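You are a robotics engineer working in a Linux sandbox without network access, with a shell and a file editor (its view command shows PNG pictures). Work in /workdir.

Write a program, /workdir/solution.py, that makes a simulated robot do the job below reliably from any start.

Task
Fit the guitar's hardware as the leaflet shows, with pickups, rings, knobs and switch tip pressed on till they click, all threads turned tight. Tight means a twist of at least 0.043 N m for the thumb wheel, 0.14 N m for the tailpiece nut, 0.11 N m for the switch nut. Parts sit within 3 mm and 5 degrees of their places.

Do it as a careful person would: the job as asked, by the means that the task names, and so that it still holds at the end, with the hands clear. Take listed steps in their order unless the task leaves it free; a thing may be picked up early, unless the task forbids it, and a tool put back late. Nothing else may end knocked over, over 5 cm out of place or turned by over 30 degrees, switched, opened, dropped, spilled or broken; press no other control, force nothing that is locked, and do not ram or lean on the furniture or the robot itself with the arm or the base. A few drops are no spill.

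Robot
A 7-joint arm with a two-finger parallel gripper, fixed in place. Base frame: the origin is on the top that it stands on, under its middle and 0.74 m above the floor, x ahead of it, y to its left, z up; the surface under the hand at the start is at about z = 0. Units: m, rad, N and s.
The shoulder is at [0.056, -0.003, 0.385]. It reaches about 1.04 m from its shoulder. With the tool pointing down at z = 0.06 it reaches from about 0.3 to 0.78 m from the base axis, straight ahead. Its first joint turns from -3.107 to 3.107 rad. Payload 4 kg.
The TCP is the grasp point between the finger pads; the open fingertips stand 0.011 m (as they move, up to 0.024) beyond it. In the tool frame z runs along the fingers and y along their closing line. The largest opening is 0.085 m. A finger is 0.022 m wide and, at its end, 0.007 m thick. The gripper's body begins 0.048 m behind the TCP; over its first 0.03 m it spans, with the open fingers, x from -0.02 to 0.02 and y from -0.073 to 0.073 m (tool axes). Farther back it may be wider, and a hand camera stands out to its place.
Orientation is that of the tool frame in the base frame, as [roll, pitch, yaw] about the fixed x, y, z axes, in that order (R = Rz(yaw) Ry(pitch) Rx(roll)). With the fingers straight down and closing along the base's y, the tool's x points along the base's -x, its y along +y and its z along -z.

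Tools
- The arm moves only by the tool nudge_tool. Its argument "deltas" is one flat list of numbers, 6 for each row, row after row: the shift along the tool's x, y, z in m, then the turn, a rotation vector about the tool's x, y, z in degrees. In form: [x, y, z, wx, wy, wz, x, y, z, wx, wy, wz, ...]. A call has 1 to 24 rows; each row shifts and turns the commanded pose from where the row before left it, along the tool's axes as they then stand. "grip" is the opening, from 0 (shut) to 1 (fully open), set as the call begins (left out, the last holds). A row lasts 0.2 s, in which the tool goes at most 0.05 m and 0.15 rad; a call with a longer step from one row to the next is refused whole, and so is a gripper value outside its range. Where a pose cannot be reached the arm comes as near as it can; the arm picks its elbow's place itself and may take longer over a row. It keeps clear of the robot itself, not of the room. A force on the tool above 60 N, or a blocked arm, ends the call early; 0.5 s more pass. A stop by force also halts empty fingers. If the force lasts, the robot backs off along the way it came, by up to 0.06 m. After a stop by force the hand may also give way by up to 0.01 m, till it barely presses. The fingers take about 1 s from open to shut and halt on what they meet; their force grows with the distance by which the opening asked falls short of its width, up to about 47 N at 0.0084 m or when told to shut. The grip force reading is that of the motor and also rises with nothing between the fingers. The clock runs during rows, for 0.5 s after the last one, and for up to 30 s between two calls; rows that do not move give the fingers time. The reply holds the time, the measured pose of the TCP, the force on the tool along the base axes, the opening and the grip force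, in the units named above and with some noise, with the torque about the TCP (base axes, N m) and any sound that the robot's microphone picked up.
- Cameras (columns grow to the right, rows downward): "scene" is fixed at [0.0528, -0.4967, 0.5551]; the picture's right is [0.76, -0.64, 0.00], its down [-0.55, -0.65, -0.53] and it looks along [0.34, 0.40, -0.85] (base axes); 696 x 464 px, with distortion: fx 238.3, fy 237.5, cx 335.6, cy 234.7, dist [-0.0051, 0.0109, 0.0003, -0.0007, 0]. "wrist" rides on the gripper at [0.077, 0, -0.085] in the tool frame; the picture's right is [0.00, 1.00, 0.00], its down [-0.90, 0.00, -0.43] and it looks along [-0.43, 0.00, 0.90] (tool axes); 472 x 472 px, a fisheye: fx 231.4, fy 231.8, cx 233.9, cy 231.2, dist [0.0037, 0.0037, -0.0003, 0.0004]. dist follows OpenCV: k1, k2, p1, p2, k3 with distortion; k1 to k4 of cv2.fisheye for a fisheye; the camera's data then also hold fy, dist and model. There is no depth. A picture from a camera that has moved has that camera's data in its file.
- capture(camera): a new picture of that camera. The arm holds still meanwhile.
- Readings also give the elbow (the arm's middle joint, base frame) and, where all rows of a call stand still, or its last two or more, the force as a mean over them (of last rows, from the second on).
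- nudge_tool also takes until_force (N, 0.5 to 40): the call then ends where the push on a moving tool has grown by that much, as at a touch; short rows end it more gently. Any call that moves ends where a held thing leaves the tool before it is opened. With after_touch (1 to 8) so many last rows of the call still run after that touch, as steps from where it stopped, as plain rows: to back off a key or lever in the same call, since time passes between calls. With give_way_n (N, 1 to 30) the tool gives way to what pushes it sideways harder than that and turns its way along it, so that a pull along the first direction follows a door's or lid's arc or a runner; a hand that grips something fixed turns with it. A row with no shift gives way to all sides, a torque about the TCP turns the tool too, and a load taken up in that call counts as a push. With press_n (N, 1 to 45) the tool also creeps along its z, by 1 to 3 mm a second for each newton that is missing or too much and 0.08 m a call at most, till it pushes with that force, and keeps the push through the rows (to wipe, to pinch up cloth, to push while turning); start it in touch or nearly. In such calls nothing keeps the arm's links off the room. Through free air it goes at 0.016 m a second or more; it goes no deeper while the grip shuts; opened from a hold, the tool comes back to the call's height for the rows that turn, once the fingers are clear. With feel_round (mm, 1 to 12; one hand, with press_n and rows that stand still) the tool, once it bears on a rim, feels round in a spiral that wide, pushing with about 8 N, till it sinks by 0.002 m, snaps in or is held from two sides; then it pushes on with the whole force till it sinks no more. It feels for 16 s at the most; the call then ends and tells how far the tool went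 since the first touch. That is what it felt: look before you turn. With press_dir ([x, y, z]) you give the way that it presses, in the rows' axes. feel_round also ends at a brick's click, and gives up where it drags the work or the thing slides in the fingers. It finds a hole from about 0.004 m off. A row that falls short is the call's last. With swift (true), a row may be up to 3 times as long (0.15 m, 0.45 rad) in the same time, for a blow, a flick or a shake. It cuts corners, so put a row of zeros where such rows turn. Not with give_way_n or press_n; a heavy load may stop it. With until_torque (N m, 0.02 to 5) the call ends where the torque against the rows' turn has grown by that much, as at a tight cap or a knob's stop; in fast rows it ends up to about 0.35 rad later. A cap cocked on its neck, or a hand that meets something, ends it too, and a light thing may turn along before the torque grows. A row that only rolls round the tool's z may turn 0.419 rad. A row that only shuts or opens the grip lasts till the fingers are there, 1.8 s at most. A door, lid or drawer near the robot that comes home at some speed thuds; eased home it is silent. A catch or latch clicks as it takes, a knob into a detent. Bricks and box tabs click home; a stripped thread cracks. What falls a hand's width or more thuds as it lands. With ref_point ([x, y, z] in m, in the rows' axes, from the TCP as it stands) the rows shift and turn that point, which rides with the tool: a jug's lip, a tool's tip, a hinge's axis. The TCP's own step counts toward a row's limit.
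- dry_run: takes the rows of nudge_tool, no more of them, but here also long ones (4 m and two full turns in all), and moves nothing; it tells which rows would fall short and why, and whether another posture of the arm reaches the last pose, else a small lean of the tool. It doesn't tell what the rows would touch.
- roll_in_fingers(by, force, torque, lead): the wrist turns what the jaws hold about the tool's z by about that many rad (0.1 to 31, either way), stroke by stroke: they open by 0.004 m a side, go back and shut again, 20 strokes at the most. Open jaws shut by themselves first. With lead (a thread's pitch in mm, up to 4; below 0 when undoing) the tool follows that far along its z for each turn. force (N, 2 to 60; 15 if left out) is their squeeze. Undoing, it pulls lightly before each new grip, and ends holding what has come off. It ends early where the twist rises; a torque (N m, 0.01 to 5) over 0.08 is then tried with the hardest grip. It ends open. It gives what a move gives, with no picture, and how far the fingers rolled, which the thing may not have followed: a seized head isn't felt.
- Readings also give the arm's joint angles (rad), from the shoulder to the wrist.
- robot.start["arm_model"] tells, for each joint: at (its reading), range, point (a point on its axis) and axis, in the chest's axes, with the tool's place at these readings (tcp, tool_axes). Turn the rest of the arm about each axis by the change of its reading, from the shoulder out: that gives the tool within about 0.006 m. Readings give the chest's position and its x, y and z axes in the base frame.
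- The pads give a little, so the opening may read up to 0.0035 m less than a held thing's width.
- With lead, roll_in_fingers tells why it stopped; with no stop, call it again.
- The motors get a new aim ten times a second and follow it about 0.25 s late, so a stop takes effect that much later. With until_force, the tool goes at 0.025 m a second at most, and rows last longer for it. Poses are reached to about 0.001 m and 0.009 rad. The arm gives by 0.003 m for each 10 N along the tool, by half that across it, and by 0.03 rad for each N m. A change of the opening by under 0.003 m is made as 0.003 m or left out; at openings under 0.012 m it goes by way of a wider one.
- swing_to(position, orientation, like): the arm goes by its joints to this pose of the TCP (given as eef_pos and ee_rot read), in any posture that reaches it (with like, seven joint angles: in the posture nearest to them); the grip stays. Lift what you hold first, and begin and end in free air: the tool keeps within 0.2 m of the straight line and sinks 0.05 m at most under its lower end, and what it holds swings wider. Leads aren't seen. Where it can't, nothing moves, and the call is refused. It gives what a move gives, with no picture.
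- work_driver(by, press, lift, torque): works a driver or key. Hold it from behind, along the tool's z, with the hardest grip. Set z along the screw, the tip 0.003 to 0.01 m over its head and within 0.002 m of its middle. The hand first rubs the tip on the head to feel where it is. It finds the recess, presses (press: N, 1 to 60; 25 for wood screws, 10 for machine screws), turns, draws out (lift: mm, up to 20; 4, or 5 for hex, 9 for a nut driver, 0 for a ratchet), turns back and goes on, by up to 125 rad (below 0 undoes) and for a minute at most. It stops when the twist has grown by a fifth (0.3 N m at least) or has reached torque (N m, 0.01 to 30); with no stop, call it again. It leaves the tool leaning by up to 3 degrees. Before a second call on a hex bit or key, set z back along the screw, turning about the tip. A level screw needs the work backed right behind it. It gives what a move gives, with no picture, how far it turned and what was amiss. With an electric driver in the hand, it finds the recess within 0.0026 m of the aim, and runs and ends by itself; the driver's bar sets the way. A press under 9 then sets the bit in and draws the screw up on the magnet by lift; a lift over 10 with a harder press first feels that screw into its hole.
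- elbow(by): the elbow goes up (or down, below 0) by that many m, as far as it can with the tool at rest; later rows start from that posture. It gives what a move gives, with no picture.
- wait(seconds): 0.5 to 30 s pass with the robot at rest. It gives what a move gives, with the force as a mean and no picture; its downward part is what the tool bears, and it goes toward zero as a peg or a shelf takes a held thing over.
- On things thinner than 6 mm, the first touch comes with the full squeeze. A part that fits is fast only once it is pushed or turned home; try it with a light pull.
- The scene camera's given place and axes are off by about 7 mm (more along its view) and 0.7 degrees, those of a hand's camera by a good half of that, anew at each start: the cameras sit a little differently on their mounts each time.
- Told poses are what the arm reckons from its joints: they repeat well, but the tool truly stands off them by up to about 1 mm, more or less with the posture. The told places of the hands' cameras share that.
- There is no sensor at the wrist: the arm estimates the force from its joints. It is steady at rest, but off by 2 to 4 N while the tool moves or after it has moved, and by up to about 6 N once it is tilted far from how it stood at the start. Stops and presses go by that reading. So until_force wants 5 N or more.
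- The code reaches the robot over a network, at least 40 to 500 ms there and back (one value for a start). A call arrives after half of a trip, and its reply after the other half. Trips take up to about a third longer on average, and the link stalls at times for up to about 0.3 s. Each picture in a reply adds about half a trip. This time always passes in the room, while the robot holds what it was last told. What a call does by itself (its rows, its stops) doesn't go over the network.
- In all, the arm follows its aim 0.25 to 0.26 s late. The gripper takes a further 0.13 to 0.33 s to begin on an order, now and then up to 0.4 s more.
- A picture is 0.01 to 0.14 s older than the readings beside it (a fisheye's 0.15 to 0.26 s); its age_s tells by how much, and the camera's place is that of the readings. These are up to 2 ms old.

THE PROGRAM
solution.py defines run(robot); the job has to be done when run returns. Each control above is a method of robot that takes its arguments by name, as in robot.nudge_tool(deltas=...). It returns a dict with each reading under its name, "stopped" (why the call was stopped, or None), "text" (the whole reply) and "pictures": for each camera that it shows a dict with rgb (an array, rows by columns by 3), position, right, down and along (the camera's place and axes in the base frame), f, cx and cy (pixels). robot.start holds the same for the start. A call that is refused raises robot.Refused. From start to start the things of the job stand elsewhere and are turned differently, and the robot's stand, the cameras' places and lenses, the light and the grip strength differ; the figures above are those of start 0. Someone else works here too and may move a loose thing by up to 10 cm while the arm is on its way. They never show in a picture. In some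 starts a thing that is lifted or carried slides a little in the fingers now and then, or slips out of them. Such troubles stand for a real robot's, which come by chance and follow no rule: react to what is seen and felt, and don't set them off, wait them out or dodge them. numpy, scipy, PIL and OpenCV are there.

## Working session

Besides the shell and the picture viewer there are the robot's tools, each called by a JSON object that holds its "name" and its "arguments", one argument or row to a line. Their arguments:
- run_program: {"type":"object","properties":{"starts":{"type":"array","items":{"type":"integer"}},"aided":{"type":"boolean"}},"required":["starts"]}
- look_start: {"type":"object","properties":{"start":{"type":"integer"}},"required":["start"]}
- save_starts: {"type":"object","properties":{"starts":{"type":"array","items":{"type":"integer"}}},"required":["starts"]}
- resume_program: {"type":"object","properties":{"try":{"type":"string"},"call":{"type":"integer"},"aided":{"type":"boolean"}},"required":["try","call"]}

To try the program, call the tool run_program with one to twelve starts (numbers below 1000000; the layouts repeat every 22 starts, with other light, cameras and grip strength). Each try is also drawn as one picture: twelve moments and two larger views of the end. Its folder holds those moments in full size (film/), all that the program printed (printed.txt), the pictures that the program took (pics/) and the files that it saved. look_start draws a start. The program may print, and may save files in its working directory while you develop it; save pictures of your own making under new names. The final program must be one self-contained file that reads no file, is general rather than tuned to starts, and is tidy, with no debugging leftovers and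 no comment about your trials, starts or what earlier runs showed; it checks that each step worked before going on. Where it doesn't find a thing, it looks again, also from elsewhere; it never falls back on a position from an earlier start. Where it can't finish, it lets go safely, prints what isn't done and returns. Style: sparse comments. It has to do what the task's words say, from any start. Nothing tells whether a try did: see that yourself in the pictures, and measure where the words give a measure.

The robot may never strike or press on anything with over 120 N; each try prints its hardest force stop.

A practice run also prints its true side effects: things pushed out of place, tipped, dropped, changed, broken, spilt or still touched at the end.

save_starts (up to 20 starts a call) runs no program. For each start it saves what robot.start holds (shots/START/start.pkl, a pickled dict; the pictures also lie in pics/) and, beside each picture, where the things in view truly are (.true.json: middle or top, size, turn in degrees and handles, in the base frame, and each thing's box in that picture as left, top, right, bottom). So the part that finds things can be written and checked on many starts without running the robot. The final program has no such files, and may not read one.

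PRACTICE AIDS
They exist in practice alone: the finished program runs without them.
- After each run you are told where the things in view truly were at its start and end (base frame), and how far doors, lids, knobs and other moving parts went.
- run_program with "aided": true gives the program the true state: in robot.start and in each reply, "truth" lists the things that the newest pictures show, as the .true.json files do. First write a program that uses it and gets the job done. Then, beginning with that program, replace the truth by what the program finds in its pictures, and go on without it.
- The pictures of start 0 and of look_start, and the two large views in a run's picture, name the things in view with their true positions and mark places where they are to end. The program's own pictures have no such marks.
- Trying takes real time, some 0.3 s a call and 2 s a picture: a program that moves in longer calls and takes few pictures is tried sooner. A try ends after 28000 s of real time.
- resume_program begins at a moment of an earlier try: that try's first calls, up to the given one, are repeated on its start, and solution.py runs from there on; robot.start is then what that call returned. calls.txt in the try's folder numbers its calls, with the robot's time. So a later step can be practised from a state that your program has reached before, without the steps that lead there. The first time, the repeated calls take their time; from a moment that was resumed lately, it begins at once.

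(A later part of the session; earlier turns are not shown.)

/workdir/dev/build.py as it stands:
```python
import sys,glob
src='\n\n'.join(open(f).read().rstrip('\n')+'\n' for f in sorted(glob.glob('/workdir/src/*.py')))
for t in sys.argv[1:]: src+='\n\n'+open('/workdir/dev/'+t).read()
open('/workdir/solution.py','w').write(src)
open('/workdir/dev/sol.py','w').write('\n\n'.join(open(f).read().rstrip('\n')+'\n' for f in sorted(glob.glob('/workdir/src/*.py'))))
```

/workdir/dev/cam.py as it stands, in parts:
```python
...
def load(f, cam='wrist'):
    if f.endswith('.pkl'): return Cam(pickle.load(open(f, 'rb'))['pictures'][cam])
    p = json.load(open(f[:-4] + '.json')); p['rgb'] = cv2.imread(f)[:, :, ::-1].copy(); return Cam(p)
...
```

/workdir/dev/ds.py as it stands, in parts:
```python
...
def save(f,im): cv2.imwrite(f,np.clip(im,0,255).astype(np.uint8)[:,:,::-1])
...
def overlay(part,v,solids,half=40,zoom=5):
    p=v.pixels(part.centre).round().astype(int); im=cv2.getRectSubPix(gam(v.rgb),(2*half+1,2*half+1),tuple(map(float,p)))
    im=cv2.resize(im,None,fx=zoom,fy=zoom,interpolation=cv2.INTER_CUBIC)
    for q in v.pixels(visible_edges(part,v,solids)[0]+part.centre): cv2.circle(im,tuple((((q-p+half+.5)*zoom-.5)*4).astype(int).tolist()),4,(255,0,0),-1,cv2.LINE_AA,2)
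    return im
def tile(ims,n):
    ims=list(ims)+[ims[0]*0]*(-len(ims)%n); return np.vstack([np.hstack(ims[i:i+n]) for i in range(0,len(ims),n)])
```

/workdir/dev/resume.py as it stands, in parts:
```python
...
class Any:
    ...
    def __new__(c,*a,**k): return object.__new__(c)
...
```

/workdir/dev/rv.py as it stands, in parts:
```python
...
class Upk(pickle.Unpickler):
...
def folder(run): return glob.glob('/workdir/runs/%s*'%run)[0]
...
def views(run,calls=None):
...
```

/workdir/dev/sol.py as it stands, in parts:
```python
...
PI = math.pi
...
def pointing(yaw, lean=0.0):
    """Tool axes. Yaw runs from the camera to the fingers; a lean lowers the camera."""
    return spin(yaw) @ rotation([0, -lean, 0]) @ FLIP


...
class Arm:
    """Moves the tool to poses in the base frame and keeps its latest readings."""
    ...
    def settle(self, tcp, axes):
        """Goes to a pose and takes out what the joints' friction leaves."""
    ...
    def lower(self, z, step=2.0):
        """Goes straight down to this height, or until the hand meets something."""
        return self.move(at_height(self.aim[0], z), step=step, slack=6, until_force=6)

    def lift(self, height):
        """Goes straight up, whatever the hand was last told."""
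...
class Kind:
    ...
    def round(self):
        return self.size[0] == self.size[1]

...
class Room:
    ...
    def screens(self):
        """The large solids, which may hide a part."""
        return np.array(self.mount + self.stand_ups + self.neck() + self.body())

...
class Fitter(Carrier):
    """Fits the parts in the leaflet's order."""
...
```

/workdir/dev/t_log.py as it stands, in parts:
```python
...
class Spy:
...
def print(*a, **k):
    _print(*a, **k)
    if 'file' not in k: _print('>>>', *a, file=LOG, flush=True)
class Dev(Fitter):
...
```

{"name": "resume_program", "arguments": {
  "try": "026_start7",
  "call": 778,
  "aided": true
}}

```text
start 7: the program ran to its end; ended at 1764 s after 1 calls; force stops 0; side effects: none; picture: runs/027_start7/film.png
truly, at the start (base frame, m): guitar bridge middle [0.505, -0.237, 0.006], turned 1.0 degrees; guitar tailpiece middle [0.493, -0.507, 0.006], turned 164.0 degrees; switch plate middle [0.168, -0.335, 0.018], turned 90.0 degrees; guitar pickup middle [0.19, 0.33, 0.013], turned -79.0 degrees; pickup ring middle [0.403, -0.27, 0.004], turned -2.0 degrees; guitar pickup middle [0.283, 0.33, 0.013], turned 72.0 degrees; pickup ring middle [0.272, -0.309, 0.004], turned -16.0 degrees; thumb wheel middle [0.168, -0.235, 0.019], turned -90.0 degrees; tailpiece nut middle [0.1, -0.588, 0.007], turned 68.0 degrees; thumb wheel middle [0.165, -0.27, 0.015], turned -93.0 degrees; tailpiece nut middle [0.005, -0.45, 0.007], turned 103.0 degrees; volume knob middle [0.092, -0.3, 0.008], turned -80.0 degrees; volume knob middle [0.492, -0.336, 0.008], turned -81.0 degrees; tone knob middle [0.009, -0.235, 0.008], turned -69.0 degrees; tone knob middle [0.345, -0.355, 0.008], turned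 -103.0 degrees; switch nut middle [0.168, -0.385, 0.02], turned -90.0 degrees
truly, at the end (base frame, m): guitar bridge middle [0.303, 0.071, 0.059], turned 90.0 degrees; guitar tailpiece middle [0.303, 0.123, 0.049], turned -90.0 degrees; switch plate middle [0.168, -0.335, 0.018], turned 90.0 degrees; guitar pickup middle [0.19, 0.33, 0.013], turned -79.0 degrees; pickup ring middle [0.403, -0.27, 0.004], turned -2.0 degrees; guitar pickup middle [0.283, 0.33, 0.013], turned 72.0 degrees; pickup ring middle [0.272, -0.309, 0.004], turned -16.0 degrees; thumb wheel middle [0.34, 0.071, 0.05], turned 31.0 degrees; tailpiece nut middle [0.262, 0.123, 0.061], turned 119.0 degrees; tailpiece nut middle [0.344, 0.123, 0.062], turned -144.0 degrees; volume knob middle [0.092, -0.3, 0.008], turned -80.0 degrees; volume knob middle [0.492, -0.336, 0.008], turned -81.0 degrees; tone knob middle [0.009, -0.235, 0.008], turned -69.0 degrees; tone knob middle [0.345, -0.355, 0.008], turned -103.0 degrees; switch nut middle [0.168, -0.385, 0.02], turned -90.0 degrees; switch tip middle [0.01, -0.516, 0.006], turned 148.0 degrees
[297.1  71.9  90.5] [0.216, 0.696, -0.021, 2.347, -0.117, 0.272, -0.122] [-1.7 -0.5  2.1]
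time: 1763.8
eef_pos: [0.2965, 0.071, 0.1203]
ee_rot: [-3.138, 0.178, -0.003]
contact_force: [-0.8, -0.4, -1.2]
torque: [0.07, 0.01, -0.16]
opening: 0.0
finger_force: 36.4
joint angles: [0.225, 0.597, -0.009, 2.344, -0.108, 0.375, -0.131]
elbow: [0.292, 0.0479, 0.7329]
joints allow a turn about the tool's z of: [4.189, -4.712]
chest position: [-0.0, 0.0002, 0.3848]
chest axes: [[1.0, 0.0, 0.0], [0.0, 1.0, 0.0], [0.0, 0.0, 1.0]] [296.5  71.  120.3] [0.225, 0.597, -0.009, 2.344, -0.108, 0.375, -0.131]
```

```bash
cd /workdir && grep -n -A12 "def lift" tmp/src_026/*.py; sed -n 780p runs/026_start7/trace.txt | cut -c1-900; grep -n "^779\|^778\|^ *779\|^ *778" runs/026_start7/calls.txt | cut -c1-600; python - <<'E'
import pickle
s=pickle.load(open('shots/7/start.pkl','rb'))
print(s['arm_model']['range'])
E
ls runs/026_start7 runs/026_start7/film | head -60
```

```text
tmp/src_026/b_arm.py:134:    def lift(self, height):
tmp/src_026/b_arm.py-135-        """Goes straight up, whatever the hand was last told."""
tmp/src_026/b_arm.py-136-        self.aim = self.tcp, self.axes
tmp/src_026/b_arm.py-137-        self.send(self.rows(self.tcp + height * UP, self.axes, 8)[0])
tmp/src_026/b_arm.py-138-
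tmp/src_026/b_arm.py-139-    def push(self, force, **options):
tmp/src_026/b_arm.py-140-        self.send([self.STILL] * 4, press_n=force, press_dir=(-self.axes[2]).tolist(), **options)
tmp/src_026/b_arm.py-141-
tmp/src_026/b_arm.py-142-    def grip(self, opening):
tmp/src_026/b_arm.py-143-        aim = self.aim
tmp/src_026/b_arm.py-144-        self.send([self.STILL], grip=float(np.clip(opening / 85, 0, 1)))
tmp/src_026/b_arm.py-145-        self.aim = aim
tmp/src_026/b_arm.py-146-
779 1767 fasten>lift nudge 4  [353.9  75.8  88.4] [-180.4    5.1] F [-0.4 -0.5 -0.4] w 0.0 36N ['stops so far: 1, the hardest at 286 N', 'stopped in row 2: the force on the tool passed its limit at 286 N (the readings are from after the stop); the ']
778:778 1766.5 s nudge_tool
779:779 1767.4 s nudge_tool
[[-3.05433, 3.05433], [-2.19911, 2.19911], [-3.05433, 3.05433], [0.03491, 2.53073], [-3.05433, 3.05433], [-2.04204, 2.04204], [-3.05433, 3.05433]]
runs/026_start7:
calls.txt
film
film.png
log.txt
pics
printed.txt
shots.pkl
solution.py
state00.pkl
state01.pkl
state02.pkl
state03.pkl
state04.pkl
state05.pkl
state06.pkl
state07.pkl
state08.pkl
state09.pkl
state99.pkl
trace.txt

runs/026_start7/film:
00_0s.png
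01_57s.png
02_118s.png
03_223s.png
04_363s.png
05_568s.png
06_918s.png
07_1137s.png
08_1406s.png
09_1731s.png
10_2137s.png
11_2575s.png
```

```bash
cd /workdir && cat > dev/t_x.py <<'E'
FIX = -1
def run(robot):
    f = Dev(Spy(robot)); base = f.tcp.copy(); axes = pointing(PI, 0.18)
    rng = np.random.default_rng(1)
    out = []
    for i in range(30):
        f.lift(30)
        if f.stopped: print(i, f.text); break
        p = base + [rng.uniform(-2, 2), rng.uniform(-2, 2), 16]
        f.settle(p, axes)
        f.lower(base[2] - 4.5)
        out.append((round(f.tcp[2], 1), round(f.force[2], 1)))
    print(out); print(f.joints.round(3).tolist())
E
python dev/build.py t_log.py t_opt.py t_x.py
```

```text
(no output)
```

{"name": "resume_program", "arguments": {
  "try": "026_start7",
  "call": 778,
  "aided": true
}}

```text
start 7: the program ran to its end; ended at 1973 s after 123 calls; force stops 0; side effects: wj bridge is still touched; picture: runs/028_start7/film.png
truly, at the start (base frame, m): guitar bridge middle [0.505, -0.237, 0.006], turned 1.0 degrees; guitar tailpiece middle [0.493, -0.507, 0.006], turned 164.0 degrees; switch plate middle [0.168, -0.335, 0.018], turned 90.0 degrees; guitar pickup middle [0.19, 0.33, 0.013], turned -79.0 degrees; pickup ring middle [0.403, -0.27, 0.004], turned -2.0 degrees; guitar pickup middle [0.283, 0.33, 0.013], turned 72.0 degrees; pickup ring middle [0.272, -0.309, 0.004], turned -16.0 degrees; thumb wheel middle [0.168, -0.235, 0.019], turned -90.0 degrees; tailpiece nut middle [0.1, -0.588, 0.007], turned 68.0 degrees; thumb wheel middle [0.165, -0.27, 0.015], turned -93.0 degrees; tailpiece nut middle [0.005, -0.45, 0.007], turned 103.0 degrees; volume knob middle [0.092, -0.3, 0.008], turned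 -80.0 degrees; volume knob middle [0.492, -0.336, 0.008], turned -81.0 degrees; tone knob middle [0.009, -0.235, 0.008], turned -69.0 degrees; tone knob middle [0.345, -0.355, 0.008], turned -103.0 degrees; switch nut middle [0.168, -0.385, 0.02], turned -90.0 degrees
truly, at the end (base frame, m): guitar bridge middle [0.304, 0.071, 0.059], turned 91.0 degrees; guitar tailpiece middle [0.303, 0.123, 0.049], turned -90.0 degrees; switch plate middle [0.168, -0.335, 0.018], turned 90.0 degrees; guitar pickup middle [0.19, 0.33, 0.013], turned -79.0 degrees; pickup ring middle [0.403, -0.27, 0.004], turned -2.0 degrees; guitar pickup middle [0.283, 0.33, 0.013], turned 72.0 degrees; pickup ring middle [0.272, -0.309, 0.004], turned -16.0 degrees; thumb wheel middle [0.34, 0.071, 0.05], turned 31.0 degrees; tailpiece nut middle [0.262, 0.123, 0.061], turned 119.0 degrees; tailpiece nut middle [0.344, 0.123, 0.062], turned -144.0 degrees; volume knob middle [0.092, -0.3, 0.008], turned -80.0 degrees; volume knob middle [0.492, -0.336, 0.008], turned -81.0 degrees; tone knob middle [0.009, -0.235, 0.008], turned -69.0 degrees; tone knob middle [0.345, -0.355, 0.008], turned -103.0 degrees; switch nut middle [0.168, -0.385, 0.02], turned -90.0 degrees; switch tip middle [0.01, -0.516, 0.006], turned 148.0 degrees
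[(np.float64(90.4), np.float64(2.7)), (np.float64(90.3), np.float64(2.1)), (np.float64(90.4), np.float64(1.7)), (np.float64(90.2), np.float64(2.5)), (np.float64(90.2), np.float64(2.5)), (np.float64(90.5), np.float64(2.9)), (np.float64(90.4), np.float64(1.8)), (np.float64(90.5), np.float64(1.6)), (np.float64(90.5), np.float64(2.2)), (np.float64(90.7), np.float64(1.9)), (np.float64(90.3), np.float64(1.2)), (np.float64(90.4), np.float64(2.7)), (np.float64(90.7), np.float64(2.1)), (np.float64(90.4), np.float64(1.6)), (np.float64(90.6), np.float64(1.8)), (np.float64(90.3), np.float64(2.2)), (np.float64(90.2), np.float64(1.4)), (np.float64(90.2), np.float64(1.8)), (np.float64(90.6), np.float64(2.8)), (np.float64(90.3), np.float64(1.9)), (np.float64(90.2), np.float64(3.1)), (np.float64(90.2), np.float64(1.7)), (np.float64(90.6), np.float64(2.2)), (np.float64(90.3), np.float64(4.0)), (np.float64(90.7), np.float64(1.7)), (np.float64(90.5), np.float64(2.0)), (np.float64(90.3), np.float64(2.5)), (np.float64(90.5), np.float64(1.3)), (np.float64(90.7), np.float64(2.4)), (np.float64(90.4), np.float64(1.6))]
[0.223, 0.696, -0.017, 2.34, -0.112, 0.281, -0.126]
```

```bash
cd /workdir
cp dev/t_opt.py tmp/t_opt_026_7.py
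cat > dev/t_x.py <<'E'
FIX = -1
_run = run
def run(robot):
    Arm(robot).lift(30)
    robot.start.update(robot.wait(seconds=0.5))
    _run(robot)
E
python dev/build.py t_log.py t_opt.py t_x.py
```

```text
(no output)
```

{"name": "resume_program", "arguments": {
  "try": "026_start7",
  "call": 778,
  "aided": true
}}

```text
start 7: the program ran to its end; ended at 3469 s after 837 calls; force stops 0; side effects: none; picture: runs/029_start7/film.png
truly, at the start (base frame, m): guitar bridge middle [0.505, -0.237, 0.006], turned 1.0 degrees; guitar tailpiece middle [0.493, -0.507, 0.006], turned 164.0 degrees; switch plate middle [0.168, -0.335, 0.018], turned 90.0 degrees; guitar pickup middle [0.19, 0.33, 0.013], turned -79.0 degrees; pickup ring middle [0.403, -0.27, 0.004], turned -2.0 degrees; guitar pickup middle [0.283, 0.33, 0.013], turned 72.0 degrees; pickup ring middle [0.272, -0.309, 0.004], turned -16.0 degrees; thumb wheel middle [0.168, -0.235, 0.019], turned -90.0 degrees; tailpiece nut middle [0.1, -0.588, 0.007], turned 68.0 degrees; thumb wheel middle [0.165, -0.27, 0.015], turned -93.0 degrees; tailpiece nut middle [0.005, -0.45, 0.007], turned 103.0 degrees; volume knob middle [0.092, -0.3, 0.008], turned -80.0 degrees; volume knob middle [0.492, -0.336, 0.008], turned -81.0 degrees; tone knob middle [0.009, -0.235, 0.008], turned -69.0 degrees; tone knob middle [0.345, -0.355, 0.008], turned -103.0 degrees; switch nut middle [0.168, -0.385, 0.02], turned -90.0 degrees
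truly, at the end (base frame, m): guitar bridge middle [0.281, 0.072, 0.059], turned 90.0 degrees; guitar tailpiece middle [0.282, 0.125, 0.049], turned -90.0 degrees; switch plate middle [0.168, -0.335, 0.018], turned 90.0 degrees; guitar pickup middle [0.282, 0.019, 0.042], turned -90.0 degrees; pickup ring middle [0.282, -0.077, 0.047], turned 90.0 degrees; guitar pickup middle [0.282, -0.077, 0.042], turned 90.0 degrees; pickup ring middle [0.294, -0.012, 0.054], turned 95.0 degrees; tailpiece nut middle [0.241, 0.125, 0.061], turned 119.0 degrees; tailpiece nut middle [0.323, 0.125, 0.062], turned -144.0 degrees; volume knob middle [0.092, -0.3, 0.008], turned -80.0 degrees; volume knob middle [0.492, -0.336, 0.008], turned -81.0 degrees; tone knob middle [0.009, -0.235, 0.008], turned -69.0 degrees; tone knob middle [0.345, -0.355, 0.008], turned -103.0 degrees; switch nut middle [0.168, -0.385, 0.02], turned -90.0 degrees; switch tip middle [0.01, -0.516, 0.006], turned 148.0 degrees; electric guitar middle [0.28, -0.226, 0.037], turned -90.0 degrees
Trying again: the silver pickup is not on its place
Trying again: the pickup ring left the fingers
Stopped: no pickup ring could be taken
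Not done: ['pickup ring', 'switch plate', 'switch nut', 'switch tip', 'gold knob', 'gold knob', 'black knob', 'black knob'] cpu 527 MB 344
```

```bash
cd /workdir && cut -c1-220 runs/029_start7/log.txt
```

```text
[778 0s] JOB 6 silver pickup
[789 1784s] touch None home -13.8 [-180.3   10.4] 
>>> Trying again: the silver pickup is not on its place
[811 1825s] noted 4 search silver pickup 1.00 [ 0.  0. 44.] t0* 40s rail True 2 12 lack [] weak []
[827 1881s] inspect silver pickup 0.55 [-21. 409.  13.] t0 -> silver pickup 1.00 [-21. 409.  13.] t0 err [-0.2 -0.5  0. ] dyaw 0 tilt 0
[827 1881s] pick [-197.7   10.3] w 38 49 
[844 1920s] put on [-180.    10.1]
[855 1938s] touch -12.9 home -13.8 [-180.3   10.3] 
[866 1953s] touch -14.3 home -13.8 [-180.2   10.3] clicked
[867 1954s] JOB 7 black pickup
[890 2002s] inspect black pickup 0.68 [-113.  408.   13.] t0 -> black pickup 1.00 [-113.  409.   13.] t0 err [ 0.4 -0.3  0. ] dyaw -0 tilt 0
[890 2002s] pick [-169.3   10.3] w 38 49 
[906 2036s] put on [-180.2   10. ]
[917 2055s] touch -12.9 home -13.8 [-180.1   10.4] 
[927 2068s] touch -14.2 home -13.8 [-180.1   10.1] clicked
[928 2069s] JOB 8 pickup ring
[948 2100s] inspect pickup ring 0.81 [ 100. -191.    4.] t0 -> pickup ring 1.00 [ 100. -191.    4.] t0 err [-0.2 -0.3  0. ] dyaw -0 tilt 0
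[948 2100s] pick [88.  10.3] w 47 58 
[966 2136s] put on [-180.    10.2]
[977 2155s] touch 1.3 home -0.2 [89.9 15.4] 
[988 2170s] touch -0.1 home -0.2 [90.  15.4] clicked
[989 2172s] JOB 9 pickup ring
[994 2179s] turn by 11.0
[1016 2233s] register [27.   2.2  9.9]
[1032 2264s] inspect pickup ring 0.62 [ -30. -230.    4.] t0 -> pickup ring 1.00 [ -30. -230.    4.] t0 err [-0.1  0.   0. ] dyaw 0 tilt 0
[1032 2264s] pick [74.1 10.3] w 47 58 
>>> Trying again: the pickup ring left the fingers
[1066 2325s] noted 4 search pickup ring 1.00 [ 23.  69. 101.] t0* 16s rail True 2 9 lack [] weak ['pickup ring 0.30 [33.  5. 59.] t0*']
[1086 2389s] inspect pickup ring 0.30 [33.  5. 59.] t0* -> None None
[1103 2423s] noted 4 search pickup ring 0.30 [33.  5. 59.] t0* 15s rail True 2 8 lack ['pickup ring'] weak []
[1103 2423s] turn by -10.6
[1124 2483s] register [-4.6 -0.3  0.5]
[1198 2608s] noted 20 survey 100s rail True 2 9 lack [] weak []
[1219 2670s] inspect pickup ring 0.37 [ 265. -324.    4.] t0* -> pickup ring 1.00 [ 262. -323.    4.] t0* 
[1219 2670s] turn by 10.5
[1242 2718s] register [19.1  1.1 10.5]
[1320 2840s] noted 22 survey 116s rail True 2 10 lack [] weak []
[1341 2903s] inspect pickup ring 1.00 [ 262. -323.    4.] t0* -> pickup ring 1.00 [ 262. -323.    4.] t0* 
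[1341 2903s] turn by -21.5
[1365 2958s] register [-45.4   4.4  -9.4]
[1365 2958s] turn by -1.6
[1386 3006s] register [-49.2   4.8 -10.4]
[1460 3131s] noted 20 survey 107s rail True 2 10 lack [] weak []
[1481 3192s] inspect pickup ring 1.00 [ 262. -323.    4.] t0* -> pickup ring 1.00 [ 262. -317.    4.] t0* 
[1481 3192s] turn by 11.1
[1503 3238s] register [-20.7   1.6   0.1]
[1586 3398s] noted 22 survey 113s rail True 2 10 lack [] weak []
[1607 3460s] inspect pickup ring 1.00 [ 262. -317.    4.] t0* -> pickup ring 1.00 [ 262. -317.    4.] t0* 
>>> Stopped: no pickup ring could be taken
>>> Not done: ['pickup ring', 'switch plate', 'switch nut', 'switch tip', 'gold knob', 'gold knob', 'black knob', 'black knob'] cpu 527 MB 344
```

View /workdir/runs/029_start7/film.png

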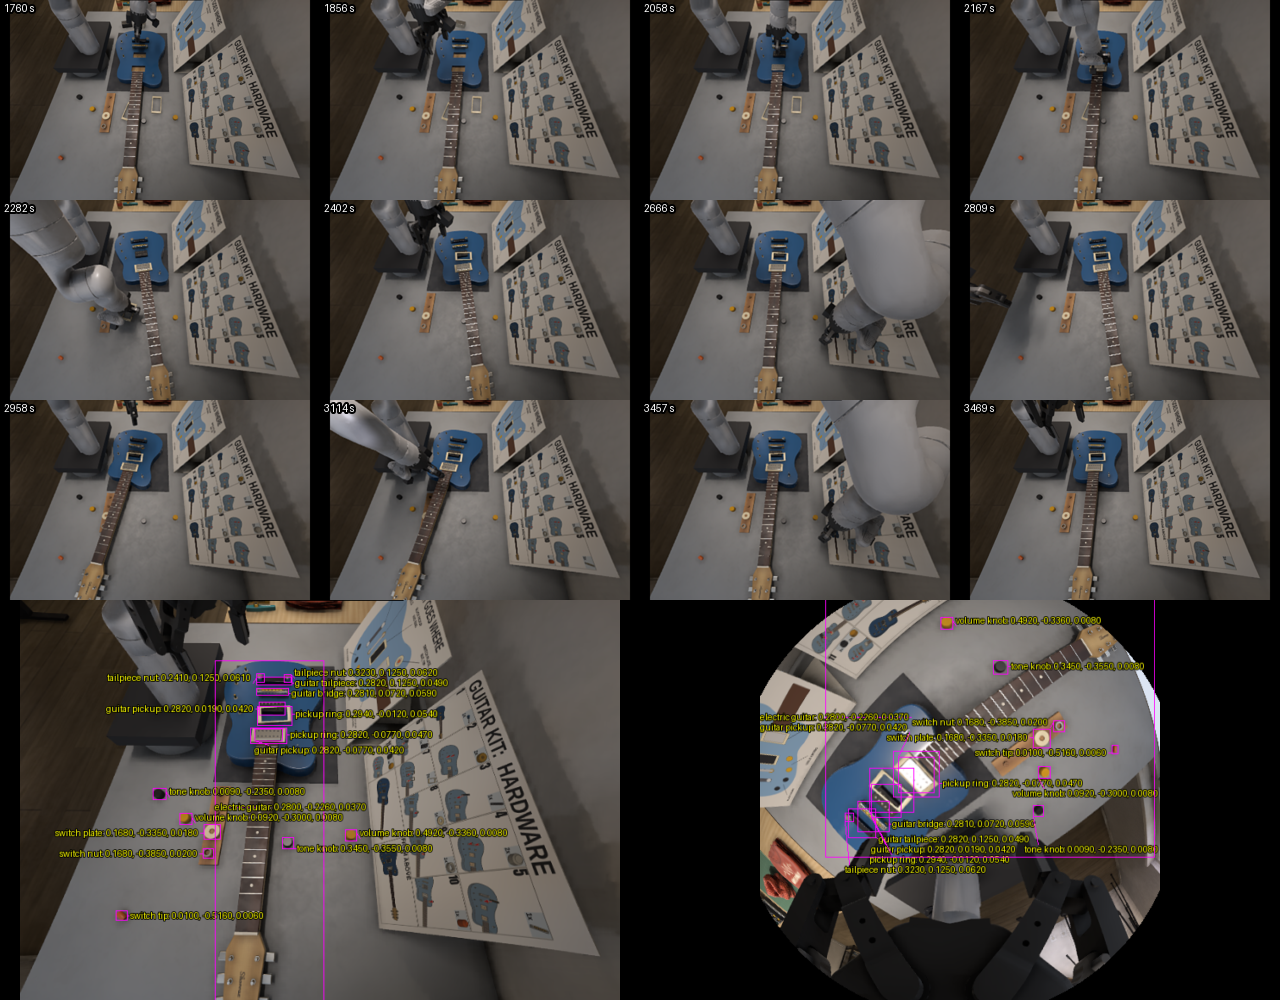

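```bash
cd /workdir && awk '$1>=1033 && $1<=1050' runs/029_start7/trace.txt | cut -c1-250; cat dev/rv.py | head -50
```

```text
1033 2266 fetch>pick>grip nudge 1 {'grip': 0.6823529411764709} [ 342.2 -233.    84.2] [15.  -0.2] F [-2.1  0.8  1.6] w 58.4 0N 
1034 2267 fetch>pick>travel>move nudge 3  [ 341.9 -232.7  125.1] [14.9 -0.2] F [-1.3  0.5 -1.5] w 58.4 0N 
1035 2273 fetch>pick>travel>swing swing 0  [ 273.3 -305.1  125. ] [74.2 10.3] F [-0.1  1.3  0.4] w 58.4 0N 
1036 2277 fetch>pick>travel>move nudge 9 {'until_force': 12} [ 273.6 -305.1   40.1] [74.2 10.3] F [-1.6 -0.7  0.3] w 58.4 0N 
1037 2278 fetch>pick>settle>move nudge 3  [ 273.6 -304.9   40.3] [74.2 10.3] F [-1.5 -0.6  0.3] w 58.4 0N 
1038 2279 fetch>pick>settle>move nudge 3  [ 272.4 -305.1   39.2] [74.2 10.3] F [-0.9 -0.7  0.1] w 58.4 0N 
1039 2281 fetch>pick>settle>move nudge 3  [ 273.2 -305.2   40.1] [74.2 10.3] F [-1.3 -0.2 -0.8] w 58.4 0N 
1040 2282 fetch>pick>lower>move nudge 4 {'until_force': 6} [ 273.3 -305.1   28.8] [74.1 10.3] F [-1.6 -0.4  1.1] w 58.4 0N 
1041 2283 fetch>pick>settle>move nudge 3  [ 273.4 -305.1   26.8] [73.6 10.3] F [-1.2 -1.   1.2] w 58.4 0N 
1042 2285 fetch>pick>grip nudge 1 {'grip': 0.5117647058823529} [ 273.3 -305.1   27.7] [73.7 10.3] F [-1.5 -0.8  0.6] w 47.2 18N 
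1043 2286 fetch>pick>move nudge 6  [ 272.9 -304.5   59.1] [73.7 10.3] F [-1.7 -0.6 -1.4] w 47.2 17N 
1044 2288 put_on>travel>move nudge 4  [ 273.6 -304.7  125.7] [73.6 10.3] F [-1.1  0.2 -1. ] w 47.2 17N 
1045 2291 put_on>travel>swing swing 0  [321.9  -9.9 124.4] [-182.2   10.1] F [-0.4 -0.8  0.4] w 42.4 0N ['stopped: the held thing left the tool; the commanded pose is now the measured one']
1046 2292 free_hand>grip nudge 1 {'grip': 0.5929411764705882} [322.  -10.1 124.3] [-182.8   10.1] F [-0.4 -0.7  0.6] w 50.4 0N 
1047 2294 free_hand>lift nudge 6  [322.1 -10.1 164.2] [-182.8   10. ] F [-1.6  0.6 -1.5] w 50.4 0N 
1048 2296 check_guitar>grip nudge 1 {'grip': 1.0} [322.2 -10.1 164.1] [-182.8   10.1] F [-1.6  0.7 -1.4] w 85.3 0N 
1049 2298 check_guitar>look_from>travel>swing swing 0  [282.4  14.6 215.3] [-176.3   -0. ] F [-1.3 -0.3 -0.6] w 85.3 0N 
1050 2299 check_guitar>look_from>look wait 0 {'seconds': 0.5} [282.7  14.4 215.1] [-176.3    0.1] F [-1.2 -0.4 -0.7] w 85.3 0N 
"""views of a logged run: views(run) -> {call: View}, state(run, n)"""
import sys,pickle,glob,json,io; sys.path.insert(0,'/workdir/dev')
from ds import *
import sol
CONST=list(LOOKS)+JOBS+[Part,Room,Guitar,Chain,Grasp]
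class Upk(pickle.Unpickler):
    def persistent_load(s,i): return CONST[int(i)]
def folder(run): return glob.glob('/workdir/runs/%s*'%run)[0]
def state(run,n=99): return Upk(open('%s/state%02d.pkl'%(folder(run),n),'rb')).load()
def views(run,calls=None):
    st=state(run); d=folder(run); shots=pickle.load(open(d+'/shots.pkl','rb'))
    files=sorted((f for f in glob.glob(d+'/pics/*_wrist.png') if not f.endswith('/000_wrist.png')),key=lambda f:int(f.split('/')[-1].split('_')[0]))
    files=files[len(files)-len(shots):]; out={}
    for f,(n,told,focal,centre,bend,opening,truth) in zip(files,shots):
        if calls is not None and n not in calls: continue
        j=json.load(open(f[:-3]+'json')); j['rgb']=cv2.imread(f)[:,:,::-1]
        assert np.abs(np.array(j['position'])*1000-told[0]).max()<.01,(f,n)
        out[n]=View(j,opening,st['mount'],st['gains']); out[n].truth=truth
    return out
def fitter(run,n=99):
    f=Fitter.__new__(Fitter); f.__dict__.update(state(run,n)); return f
```

```bash
cd /workdir && cat src/g_vision.py
```

```text
# How the parts look: hue, lightness range, (inset, height) of their rims, and the marks
# (x, y, width, length) on their tops and undersides.
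Look = namedtuple("Look", "hue light rims marks bores", defaults=((), ()))
GREY, CHROME, CREAM = (0.005, 0.01), (-0.005, 0.0), (0.02, 0.05)
GOLD, ORANGE, WOOD = (0.1, 0.22), (0.22, 0.09), (0.11, 0.08)
POLES = [(x, y, 5, 5) for x in (-9, 9) for y in np.arange(-2.5, 3) * 10.25]
SADDLES, SADDLES_HUE = [(0, 0, 5.5, 59)], (0.06, 0.13)


def holes(diameter, *places):
    return [(0, y, diameter, diameter) for y in places or (0,)]


LOOKS = {
    WHEEL: Look(GOLD, (30, 255), [(0.5, 0), (0.5, 6.3)], holes(5.3), holes(5.3)),
    TAILPIECE: Look(GREY, (10, 90), [(0, 0), (0, 12)], holes(7.3, -41, 41), holes(7.3, -41, 41)),
    CAP: Look(CHROME, (50, 255), [(0.2, 0), (0.8, 8), (2.7, 11.5)], (), holes(6.5)),
    BRIDGE: Look(GREY, (50, 255), [(0.3, 0), (0, 9.3)], holes(6.6, -37, 37) + SADDLES, holes(6.6, -37, 37)),
    SILVER_PICKUP: Look(GREY, (55, 255), [(0.5, 0), (0.5, 26)], POLES),
    BLACK_PICKUP: Look(GREY, (5, 70), [(0.5, 0), (0.5, 26)], POLES),
    RING: Look(CREAM, (50, 255), [(0, 0), (0, 8)], [(0, 0, 39, 71)], [(0, 0, 39, 71)]),
    PLATE: Look(CREAM, (60, 255), [(0, 0), (0, 4)], holes(12.5), holes(12.5)),
    SWITCH_NUT: Look(GREY, (40, 255), [(0.3, 0), (0.3, 8)], holes(12.4), holes(12.4)),
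    TIP: Look(ORANGE, (30, 200), [(0, 0), (0, 13), (2.3, 19)], (), holes(4.5)),
    GOLD_KNOB: Look(GOLD, (30, 255), [(0.5, 0), (1.2, 15.6)], (), holes(6.5)),
    BLACK_KNOB: Look(GREY, (5, 70), [(0.5, 0), (1.2, 15.6)], (), holes(6.5)),
    RAIL: Look(WOOD, (40, 200), [(0, 0), (0, 8)]),
}


def polygon(width, length, z, count=24):
    if width != length:
        return np.c_[rectangle(width, length), np.full(4, z)]
    return vec(*(at_height(heading(2 * PI * i / count) * width / 2, z) for i in range(count)))


@lru_cache(None)
def wire_model(kind):
    """Points on a part's edges, each with its tangent and the normals of the two faces that meet there.

    A tangent's length is its weight, and a part's long edges weigh no more than its short ones."""
    (width, length, height), look, rows = kind.size, LOOKS[kind], []

    def add(starts, ends, ones, others):
        for start, end, one, other in zip(*np.broadcast_arrays(starts, ends, ones, others)):
            count = math.ceil(np.linalg.norm(end - start) / 4.8)
            tangent = (end - start) / count * [1, width / length, 1]
            rows.extend((start + (end - start) * (i + 0.5) / count, tangent, one, other) for i in range(count))

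    rims = [polygon(width - 2 * inset, length - 2 * inset, z - height / 2) for inset, z in look.rims]
    faces = [np.cross(np.roll(low, -1, 0) - low, high - low) for low, high in zip(rims, rims[1:])]
    faces = [-UP] + [face / np.linalg.norm(face, axis=1, keepdims=True) for face in faces] + [UP]
    for rim, below, above in zip(rims, faces, faces[1:]):
        add(rim, np.roll(rim, -1, 0), below, above)
    for low, high, face in zip(rims, rims[1:], faces[1:]):
        add(low, high, face, np.roll(face, 1, 0))
    for marks, rim, normal in ((look.marks, rims[-1], UP), (look.bores, rims[0], -UP)):
        for x, y, *size in marks:
            mark = polygon(*size, rim[0, 2], 12) + [x, y, 0]
            add(mark, np.roll(mark, -1, 0), normal, normal)
    return np.array(rows).transpose(1, 0, 2)


def visible_edges(part, view, solids):
    """The edge points that a view shows, the edges' directions in it, and their weights."""
    points, tangents, ones, others = wire_model(part.kind) @ part.axes.T
    sight = view.place - part.centre - points
    sight /= np.linalg.norm(sight, axis=1, keepdims=True)
    one, other, bend = (ones * sight).sum(1), (others * sight).sum(1), (ones * others).sum(1)
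    inner = (np.minimum(one, other) > 0.15) * np.where(bend > 0.999, 1, 0.5 * (bend < 0.93))
    weights = np.where(one * other < 0, 1, inner)
    points, tangents, weights = points[weights > 0], tangents[weights > 0], weights[weights > 0]
    pixels = view.pixels(points + part.centre)
    run = (view.pixels(points + part.centre + tangents) - pixels) @ [1, 1j]
    shown = view.shows(pixels) & ~hidden(solids, view.place, points + part.centre)
    weights = weights * np.abs(run) / (weights * np.abs(run)).sum()
    return points[shown], -np.exp(-2j * np.angle(run[shown])), weights[shown]


def align(part, views, solids, spread, rounds=9):
    """Moves a part's model onto the edges in the views. Returns it with how well it fits as its score."""
    random, part, spread = np.random.default_rng(0), replace(part), vec(*spread)
    for step in range(rounds):
        if step % 3 == 0:
            models = [(view, *visible_edges(part, view, solids), part.axes) for view in views]
        tries = random.normal(size=(90, 6)) * spread * (np.arange(90) > 0)[:, None]
        scores, total = np.zeros(len(tries)), 0.25
        for view, points, directions, weights, axes in models:
            if len(points):
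                points = points @ axes @ part.axes.T
                moved = part.centre + points + tries[:, None, :3] + np.cross(tries[:, None, 3:], points)
                field = view.sample(view.pixels(moved), view.edges[step >= rounds // 3]) @ [1, 1j]
                scores += (field * directions).real @ weights
                total += weights.sum()
        best = tries[np.argsort(-scores)[:9]]
        mean = np.linspace(0.2, 0.0222, 9) @ best
        part.centre, part.axes = part.centre + mean[:3], rotation(mean[3:]) @ part.axes
        spread, part.score = 0.4 * spread + 0.6 * best.std(0), scores.max() / total
    return part


def hue_of(rgb):
    return -np.diff(rgb, axis=-1) / (rgb.sum(-1, keepdims=True) + 15)


def part_colours(part, views, solids):
    """The part's median colour in each view, taken just inside its edges."""
    points, tangents, ones, others = wire_model(part.kind)
    outer = (ones * others).sum(1) < 0.9
    points = np.vstack([(points + 2 * np.cross(normals, tangents) * sign / np.linalg.norm(tangents, axis=1)[:, None])[outer]
                        for normals, sign in ((ones, -1), (others, 1))]) @ part.axes.T + part.centre
    normals, colours = np.vstack([ones[outer], others[outer]]) @ part.axes.T, []
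    for view in views:
        sight, pixels = view.place - points, view.pixels(points)
        seen = ((normals * sight).sum(1) > 0.3 * np.linalg.norm(sight, axis=1)) & view.shows(pixels)
        seen &= ~hidden(solids, view.place, points)
        if seen.sum() > 4:
            colours.append(np.median(view.sample(pixels[None, seen])[0], 0))
    return np.array(colours).reshape(-1, 3)


def colour_match(part, views, solids):
    """From 0 to 1, how well the colours suit the kind. Glare in a view or two does not count."""
    look, colours = LOOKS[part.kind], part_colours(part, views, solids)
    if not len(colours):
        return 0.0
    hue_gap = np.quantile(np.linalg.norm(hue_of(colours) - look.hue, axis=1), 0.3)
    light = np.quantile(colours.mean(1), 0.35)
    light_gap = math.log(np.clip(light, *look.light) / (light + 1e-3))
    return math.exp(-(hue_gap / (0.06 + 0.25 * math.hypot(*look.hue))) ** 2 - (light_gap / 0.5) ** 2)


def pickup_kind(part, views):
    """The poles are brighter than the black cover and darker than the silver one."""
    poles = vec(*((x, y, 13) for x, y, _, _ in POLES))
    contrasts = []
    for view in views:
        on, off = (view.pixels(part.centre + points @ part.axes.T) for points in (poles, poles * [0.45, 1, 1]))
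        contrasts += list(np.log((view.sample(on[None])[0].sum(1) + 9) / (view.sample(off[None])[0].sum(1) + 9))[view.shows(on)])
    return BLACK_PICKUP if np.sum(contrasts) > 0 else SILVER_PICKUP


def resting(kind, tumbled):
    """The ways that a part can lie on a level, as axes."""
    step = min(7 / kind.size[1], 0.35)
    rolls = [0.0, PI] if tumbled and not kind.two_faced else [0.0]
    ways = list(product([0.0] if kind.round else np.arange(0, PI, step), rolls))
    if kind is TIP or (tumbled and kind.size[2] > kind.size[0] / 4):
        ways += [(yaw, PI / 2) for yaw in np.arange(0, 2 * PI, step)]
    return [spin(yaw) @ rotation([0, roll, 0]) for yaw, roll in ways]


def leaning(axes):
    return [rotation(tilt * heading(side)) @ axes for tilt in (0.25, 0.52) for side in np.arange(12) * PI / 6]


def sweep(kind, turns, feet, views, solids):
    """A part for each of these turns, on the one of these points where it fits best."""
    parts, middle = [], feet.mean(0)
    for axes in turns:
        part, scores, total = Part(kind, middle, axes), np.zeros(len(feet)), 0.25
        rise = part.extent(UP) * UP
        part.centre = middle + rise
        for view in views:
            points, directions, weights = visible_edges(part, view, solids)
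            if len(points):
                offsets = view.pixels(part.centre + points) - view.pixels(part.centre)
                field = view.sample(view.pixels(feet + rise)[:, None] + offsets, view.edges[0])
                scores += field.reshape(len(feet), -1) @ np.float32((weights * directions.conj()).view(float))
                total += weights.sum()
        parts.append(Part(kind, feet[scores.argmax()] + rise, axes, scores.max() / total))
    return best_first(parts)


def recognise(guess, views, room):
    """The part of the guess's kind that best explains the views near it."""
    kind, solids, supports = guess.kind, room.screens(), room.supports(guess.centre)
    may_lean = guess.tumbled or (kind in (WHEEL, PLATE, SWITCH_NUT) and RAIL.size[2] in supports)
    starts = []
    if may_lean or kind is TIP:
        turns, heights = resting(kind, guess.tumbled), supports
        if may_lean:
            turns += leaning(guess.axes if guess.tumbled else np.eye(3))
            heights = {z + 3 * i for z in supports for i in range(5 if guess.tumbled else 2)}
        feet = np.vstack([grid(guess.centre, 7.5, 1.5, z).reshape(-1, 3) for z in heights])
        starts = sweep(kind, turns, feet, views, solids)[:5]
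    level = [guess.settled(z) for z in supports]
    level += [part.settled(min(supports, key=lambda z: abs(z - part.bottom))) for part in starts]
    fits = [align(part, views, solids, (2.5, 2.5, 0, 0, 0, 0 if kind.round and part.flat else 3 / max(kind.size)))
            for part in level]
    for start in starts if may_lean else ():
        part = align(start, views, solids, (1, 1, 1, *[2.5 / max(kind.size)] * 3))
        part.score *= 0.92
        fits.append(part.settled(part.bottom) if part.flat else part)
    part = max(fits, key=lambda part: part.score * (1 if part.tilt < 1 or kind is TIP else 0.92))
    if kind.two_faced and part.axes[:, 2] @ guess.axes[:, 2] < 0:
        part.axes = part.axes @ FLIP
    if kind in (SILVER_PICKUP, BLACK_PICKUP) and part.tilt < 1:
        part.kind = pickup_kind(part, views)
    return replace(part, score=part.score * colour_match(part, views, solids), tumbled=guess.tumbled)


def nearest_views(views, point, solids, count=5):
    views = [view for view in views if view.shows(view.pixels(point))]
    return sorted(views, key=lambda view: np.linalg.norm(view.place - point) ** 2 / view.place[2]
                  + 400 * hidden(solids, view.place, point[None])[0])[:count]


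def layer(views, solids, points):
    """The edges and hues that the views agree on at a level grid of points."""
    edges, hues, count = 0, 0, 0.3
    for view in views:
        rgb, shown = view.plan(points)
        coarse = points[2::5, 2::5].reshape(-1, 3)
        near = np.linalg.norm(coarse - view.place, axis=1) < 1.65 * view.place[2]
        near[near] = ~hidden(solids, view.place, coarse[near])
        near = cv2.resize(np.float32(near).reshape(points[2::5, 2::5].shape[:2]), shown.shape[::-1])
        weight = cv2.erode(near * shown, np.ones((3, 3)))[..., None]
        edges, hues, count = edges + weight * edge_field(rgb), hues + weight * hue_of(rgb), count + weight
    return edges / count, hues / count


def rim_scores(kind, yaw, edges, step):
    """How well the edges of a part's top match at each place of a layer."""
    points, tangents, _, others = wire_model(kind) @ spin(yaw).T
    half = math.ceil(math.hypot(*kind.size[:2]) / 2 / step) + 2
    kernel, top = np.zeros((2 * half + 1,) * 2, complex), others[:, 2] > 0.99
    run = tangents[top] @ [1, 1j, 0]
    for share in (-0.33, 0, 0.33):
        columns, rows = np.round((points[top] + share * tangents[top])[:, :2] / step + half).astype(int).T
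        np.add.at(kernel, (rows, columns), -run ** 2 / np.abs(run) / np.abs(run).sum() / 3)
    return sum(cv2.filter2D(edges[..., i], -1, part, borderType=cv2.BORDER_CONSTANT)
               for i, part in enumerate((kernel.real, kernel.imag)))


def guesses(kind, layers):
    """The likeliest places and yaws of a kind; a layer is (points, yaw, step, edges, hues)."""
    found = []
    for points, turn, step, edges, hues in layers:
        yaws = [0.0] if kind.round else np.arange(0, PI, 7 / kind.size[1])
        best, best_yaw = np.full(edges.shape[:2], -1.0), np.zeros(edges.shape[:2])
        for yaw in yaws:
            scores = rim_scores(kind, yaw, edges, step)
            best_yaw[scores > best] = yaw
            best = np.maximum(best, scores)
        if kind.round or kind is BRIDGE:
            hue, radius = (SADDLES_HUE, 1.5) if kind is BRIDGE else (LOOKS[kind].hue, kind.size[0] / 2 - 3)
            band = cv2.circle(np.zeros((25, 25)), (12, 12), round(radius / step), 1)
            gap = np.linalg.norm(cv2.filter2D(hues, -1, band / band.sum()) - hue, axis=2)
            best = (best + 0.2 * (kind is TIP)) * np.exp(-(gap / (0.06 + 0.4 * math.hypot(*hue))) ** 2)
        peaks = (best == cv2.dilate(best, np.ones((9, 9)))) & (best > 0.1)
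        found += [Part(kind, place, spin(turn + yaw), score)
                  for place, yaw, score in zip(points[peaks], best_yaw[peaks], best[peaks])]
    return distinct(best_first(found)[:60])


def clash(one, other):
    """Whether two parts claim the same place."""
    if abs(one.centre[2] - other.centre[2]) > one.extent(UP) + other.extent(UP) - 3 and min(one.bottom, other.bottom) > 25:
        return False
    return any(gaps(a.centre[None], np.array([b.solid()]))[0, 0] < max(min(a.kind.size[:2]) / 2 - 12, -2.5)
               for a, b in ((one, other), (other, one)))


def distinct(parts, known=()):
    """The parts that clash with none before them and with no known one."""
    kept = list(known)
    for part in parts:
        if not any(clash(part, other) for other in kept):
            kept.append(part)
    return kept[len(known):]


def best_first(parts):
    return sorted(parts, key=lambda part: -part.score)


def find_parts(views, room, kinds, box):
    """The parts of each kind that may stand on the table, within a box of the table's frame."""
    solids, step, pose, heights = room.screens(), 1.6, room.frame, vec(7, 14, 23)
    x, y = np.meshgrid(*(np.arange(*ends, step) for ends in box))
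    grids = [placed(pose, np.dstack([x, y, np.full_like(x, z)])) for z in heights]
    layers = [(points, pose[2], step, *layer(views, solids, points)) for points in grids]
    for kind in kinds:
        own = [layers[np.argmin(np.abs(heights - kind.size[2]))]]
        found = [guess for guess in guesses(kind, layers if kind.round else own) if room.supports(guess.centre)[0] < 20]
        yield from (recognise(guess, nearest_views(views, guess.centre, solids), room)
                    for guess in found[:10 if kind.round else 6])


def find_stray(views, room, kind, box, tumbled):
    """Where a part may have got to within a box of the table's frame, on the table or on anything else."""
    solids, found = room.screens(), []
    for x, y in product(*(np.arange(low + 20, high, 40) for low, high in box)):
        middle = room.place(x, y)
        levels = {z for corner in rectangle(30, 30) for z in room.supports(room.place(*(corner + (x, y))))}
        for z in {8 * (z // 8): z for z in sorted(levels, reverse=True)}.values():
            near = nearest_views(views, at_height(middle, z + 8), solids, 4)
            feet = placed(room.frame, grid((x, y), 20, 2.0, z).reshape(-1, 3))
            for part in distinct(sweep(kind, resting(kind, tumbled), feet, near, solids[:0])[:8])[:2]:
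                found.append(replace(part, score=part.score * colour_match(part, near, solids)))
    known = [part for part in room.loose if part.score > 0.4] + room.fitted_parts()
    known += [doubt for doubt in room.doubts if doubt.kind is kind]
    return [recognise(guess, nearest_views(views, guess.centre, solids), room)
            for guess in distinct(best_first(found)[:40], known)[:8]]


def measure(guess, views, room):
    """What close views show near a guess: a part of its kind or of a similar one, or None."""
    similar = WHEEL, CAP, SWITCH_NUT, GOLD_KNOB, BLACK_KNOB
    part = best_first(recognise(replace(guess, kind=kind), views, room)
                      for kind in (similar if guess.kind in similar else [guess.kind]))[0]
    return part if part.score > 0.27 and distinct([part], room.fitted_parts()) else None


def find_stand_ups(views, pose):
    """The solids of the leaflet and the plan, by their white feet beyond the guitar's mat."""
    depth, length, height = STAND_UP
    x, y = np.meshgrid(np.arange(170, 330, 1.5), np.arange(-680, 680, 5.0))
    steps = []
    for view in views:
        rgb, shown = view.plan(placed(pose, np.dstack([x, y, 0 * x])))
        light = np.log(rgb.mean(2) + 10)
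        steps.append(np.ma.array(cv2.Sobel(light, -1, 1, 0, ksize=1), mask=~shown))
    steps, feet = np.clip(np.ma.median(np.ma.stack(steps), 0).filled(0), 0, 0.2), []
    for slope in np.arange(-0.2, 0.2, 0.005):
        line = np.zeros((length // 5, 61), np.float32)
        line[np.arange(len(line)), np.round(30 + slope * np.linspace(-0.5, 0.5, len(line)) * length / 1.5).astype(int)] = 1
        match = cv2.filter2D(steps, -1, line / len(line), borderType=cv2.BORDER_CONSTANT)
        feet += zip(match.max(1), x[0, match.argmax(1)], y[:, 0], np.full(len(y), -slope))
    solids, taken = [], []
    for score, foot_x, foot_y, yaw in sorted(feet, reverse=True):
        if score > 0.08 and all(abs(foot_y - other) > 0.9 * length for other in taken):
            taken.append(foot_y)
            middle = placed(pose, vec(foot_x, foot_y, 0) + depth / 2 * heading(yaw))
            solids.append(prism(middle, pose[2] + yaw, (depth, length + 20), height, run=depth / height))
    return solids[:2]
```

```bash
cd /workdir && cat dev/ds.py | head -60; grep -n "capture" runs/029_start7/trace.txt | awk -F: '{print $2}' | awk '$1>1048 && $1<1105' | tr '\n' ';'
```

```text
import sys,pickle,glob,json; sys.path.insert(0,'/workdir/dev')
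from sol import *
from cam import sheet
def save(f,im): cv2.imwrite(f,np.clip(im,0,255).astype(np.uint8)[:,:,::-1])
np.set_printoptions(suppress=True,linewidth=170,precision=2)
def loadset(s):
    d=pickle.load(open(sorted(glob.glob(f'/workdir/runs/*_start{s}/data.pkl'))[-1],'rb'))
    for e in d['data']:
        p=dict(e['pic']); p['rgb']=cv2.imdecode(p['rgb'],1); e['view']=View(p,e['opening'],np.zeros(6),np.ones(3))
    w=white_balance(tagged(d,'find')); d['w']=w
    for e in d['data']: e['view'].rgb*=w
    return d
def tagged(d,*tags): return [e['view'] for e in d['data'] if e['tag'] in tags]
def gam(im,g=.75): return np.clip(255*(np.clip(im,0,255)/255.)**g,0,255).astype(np.uint8)
def calibrated(s):
    d=loadset(s); g=Guitar(d['g'].copy()); m=np.zeros(6); d['share']=g.fit(tagged(d,'cal'),m,(16,8,4,2))
    for e in d['data']: e['view'].remount(m)
    g.trace_edge(tagged(d,'cal','find')); d['G']=g; d['mount']=m; return d
def ortho(v,z,x0,x1,y0,y1,res,pose=(0,0,0),lines=50,g=.7):
    X,Y=np.meshgrid(np.arange(x0,x1,res),np.arange(y0,y1,res),indexing='ij')
    im,sh=v.plan(placed(pose,np.dstack([X,Y,0*X+z]))); im=gam(im,g)
    if lines:
        for u in range(-1000,1000,lines):
            i=int((u-x0)/res); j=int((u-y0)/res)
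            if 0<=i<im.shape[0]: im[i,::4]=(255,255,0); cv2.putText(im,str(u),(2,i-2),0,.4,(255,0,0))
            if 0<=j<im.shape[1]: im[::4,j]=(255,255,0); cv2.putText(im,str(u),(j+2,12),0,.4,(255,0,0))
    return im
NAMES={'guitar bridge':BRIDGE,'guitar tailpiece':TAILPIECE,'switch plate':PLATE,'guitar pickup':SILVER_PICKUP,'pickup ring':RING,'thumb wheel':WHEEL,'tailpiece nut':CAP,'volume knob':GOLD_KNOB,'tone knob':BLACK_KNOB,'switch nut':SWITCH_NUT,'switch tip':TIP}
def true_part(t): return Part(NAMES[t['name']],np.array(t['centre'])*1000,spin(np.radians(t['yaw'])))
def room_of(d):
    r=Room(vec(60,0,385)); r.guitar=d["G"]; r.frame=d["G"].pose; return r
def overlay(part,v,solids,half=40,zoom=5):
    p=v.pixels(part.centre).round().astype(int); im=cv2.getRectSubPix(gam(v.rgb),(2*half+1,2*half+1),tuple(map(float,p)))
    im=cv2.resize(im,None,fx=zoom,fy=zoom,interpolation=cv2.INTER_CUBIC)
    for q in v.pixels(visible_edges(part,v,solids)[0]+part.centre): cv2.circle(im,tuple((((q-p+half+.5)*zoom-.5)*4).astype(int).tolist()),4,(255,0,0),-1,cv2.LINE_AA,2)
    return im
def tile(ims,n):
    ims=list(ims)+[ims[0]*0]*(-len(ims)%n); return np.vstack([np.hstack(ims[i:i+n]) for i in range(0,len(ims),n)])
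1051 capture 27;1055 capture 28;1058 capture 29;1062 capture 30;1066 capture 31;1071 capture 32;1075 capture 33;1079 capture 34;1086 capture 35;1092 capture 36;1095 capture 37;1099 capture 38;1103 capture 39;
```

```bash
cd /workdir && cat > tmp/a1.py <<'E'
import sys; sys.path.insert(0,'/workdir/dev')
from rv import *
V=views('029_start7',[1055,1058,1062,1066,1071,1075,1079,1086])
f=Fitter.__new__(Fitter); f.__dict__.update(Upk(open(folder('029_start7')+'/search1086.pkl','rb')).load())
g=f.astray; print(g.centre, g.axes)
for t in V[1071].truth:
    if t['name']=='pickup ring': print(t)
save('tmp/o.png',tile([overlay(g,v,f.room.screens(),70,2) for v in V.values()],4))
E
python tmp/a1.py
```

```text
[335.61 -74.4   59.4 ] [[-0.17 -0.99  0.  ]
 [ 0.99 -0.17  0.  ]
 [ 0.    0.    1.  ]]
{'name': 'pickup ring', 'centre': [0.33, -0.077, 0.047], 'size': [0.047, 0.09, 0.008], 'yaw': 100.0, 'tilt': 0, 'foot_top_z': [0.043, 0.051]}
{'name': 'pickup ring', 'centre': [0.328, -0.006, 0.056], 'size': [0.047, 0.09, 0.008], 'yaw': 95.0, 'tilt': 15, 'foot_top_z': [0.043, 0.068]}
```

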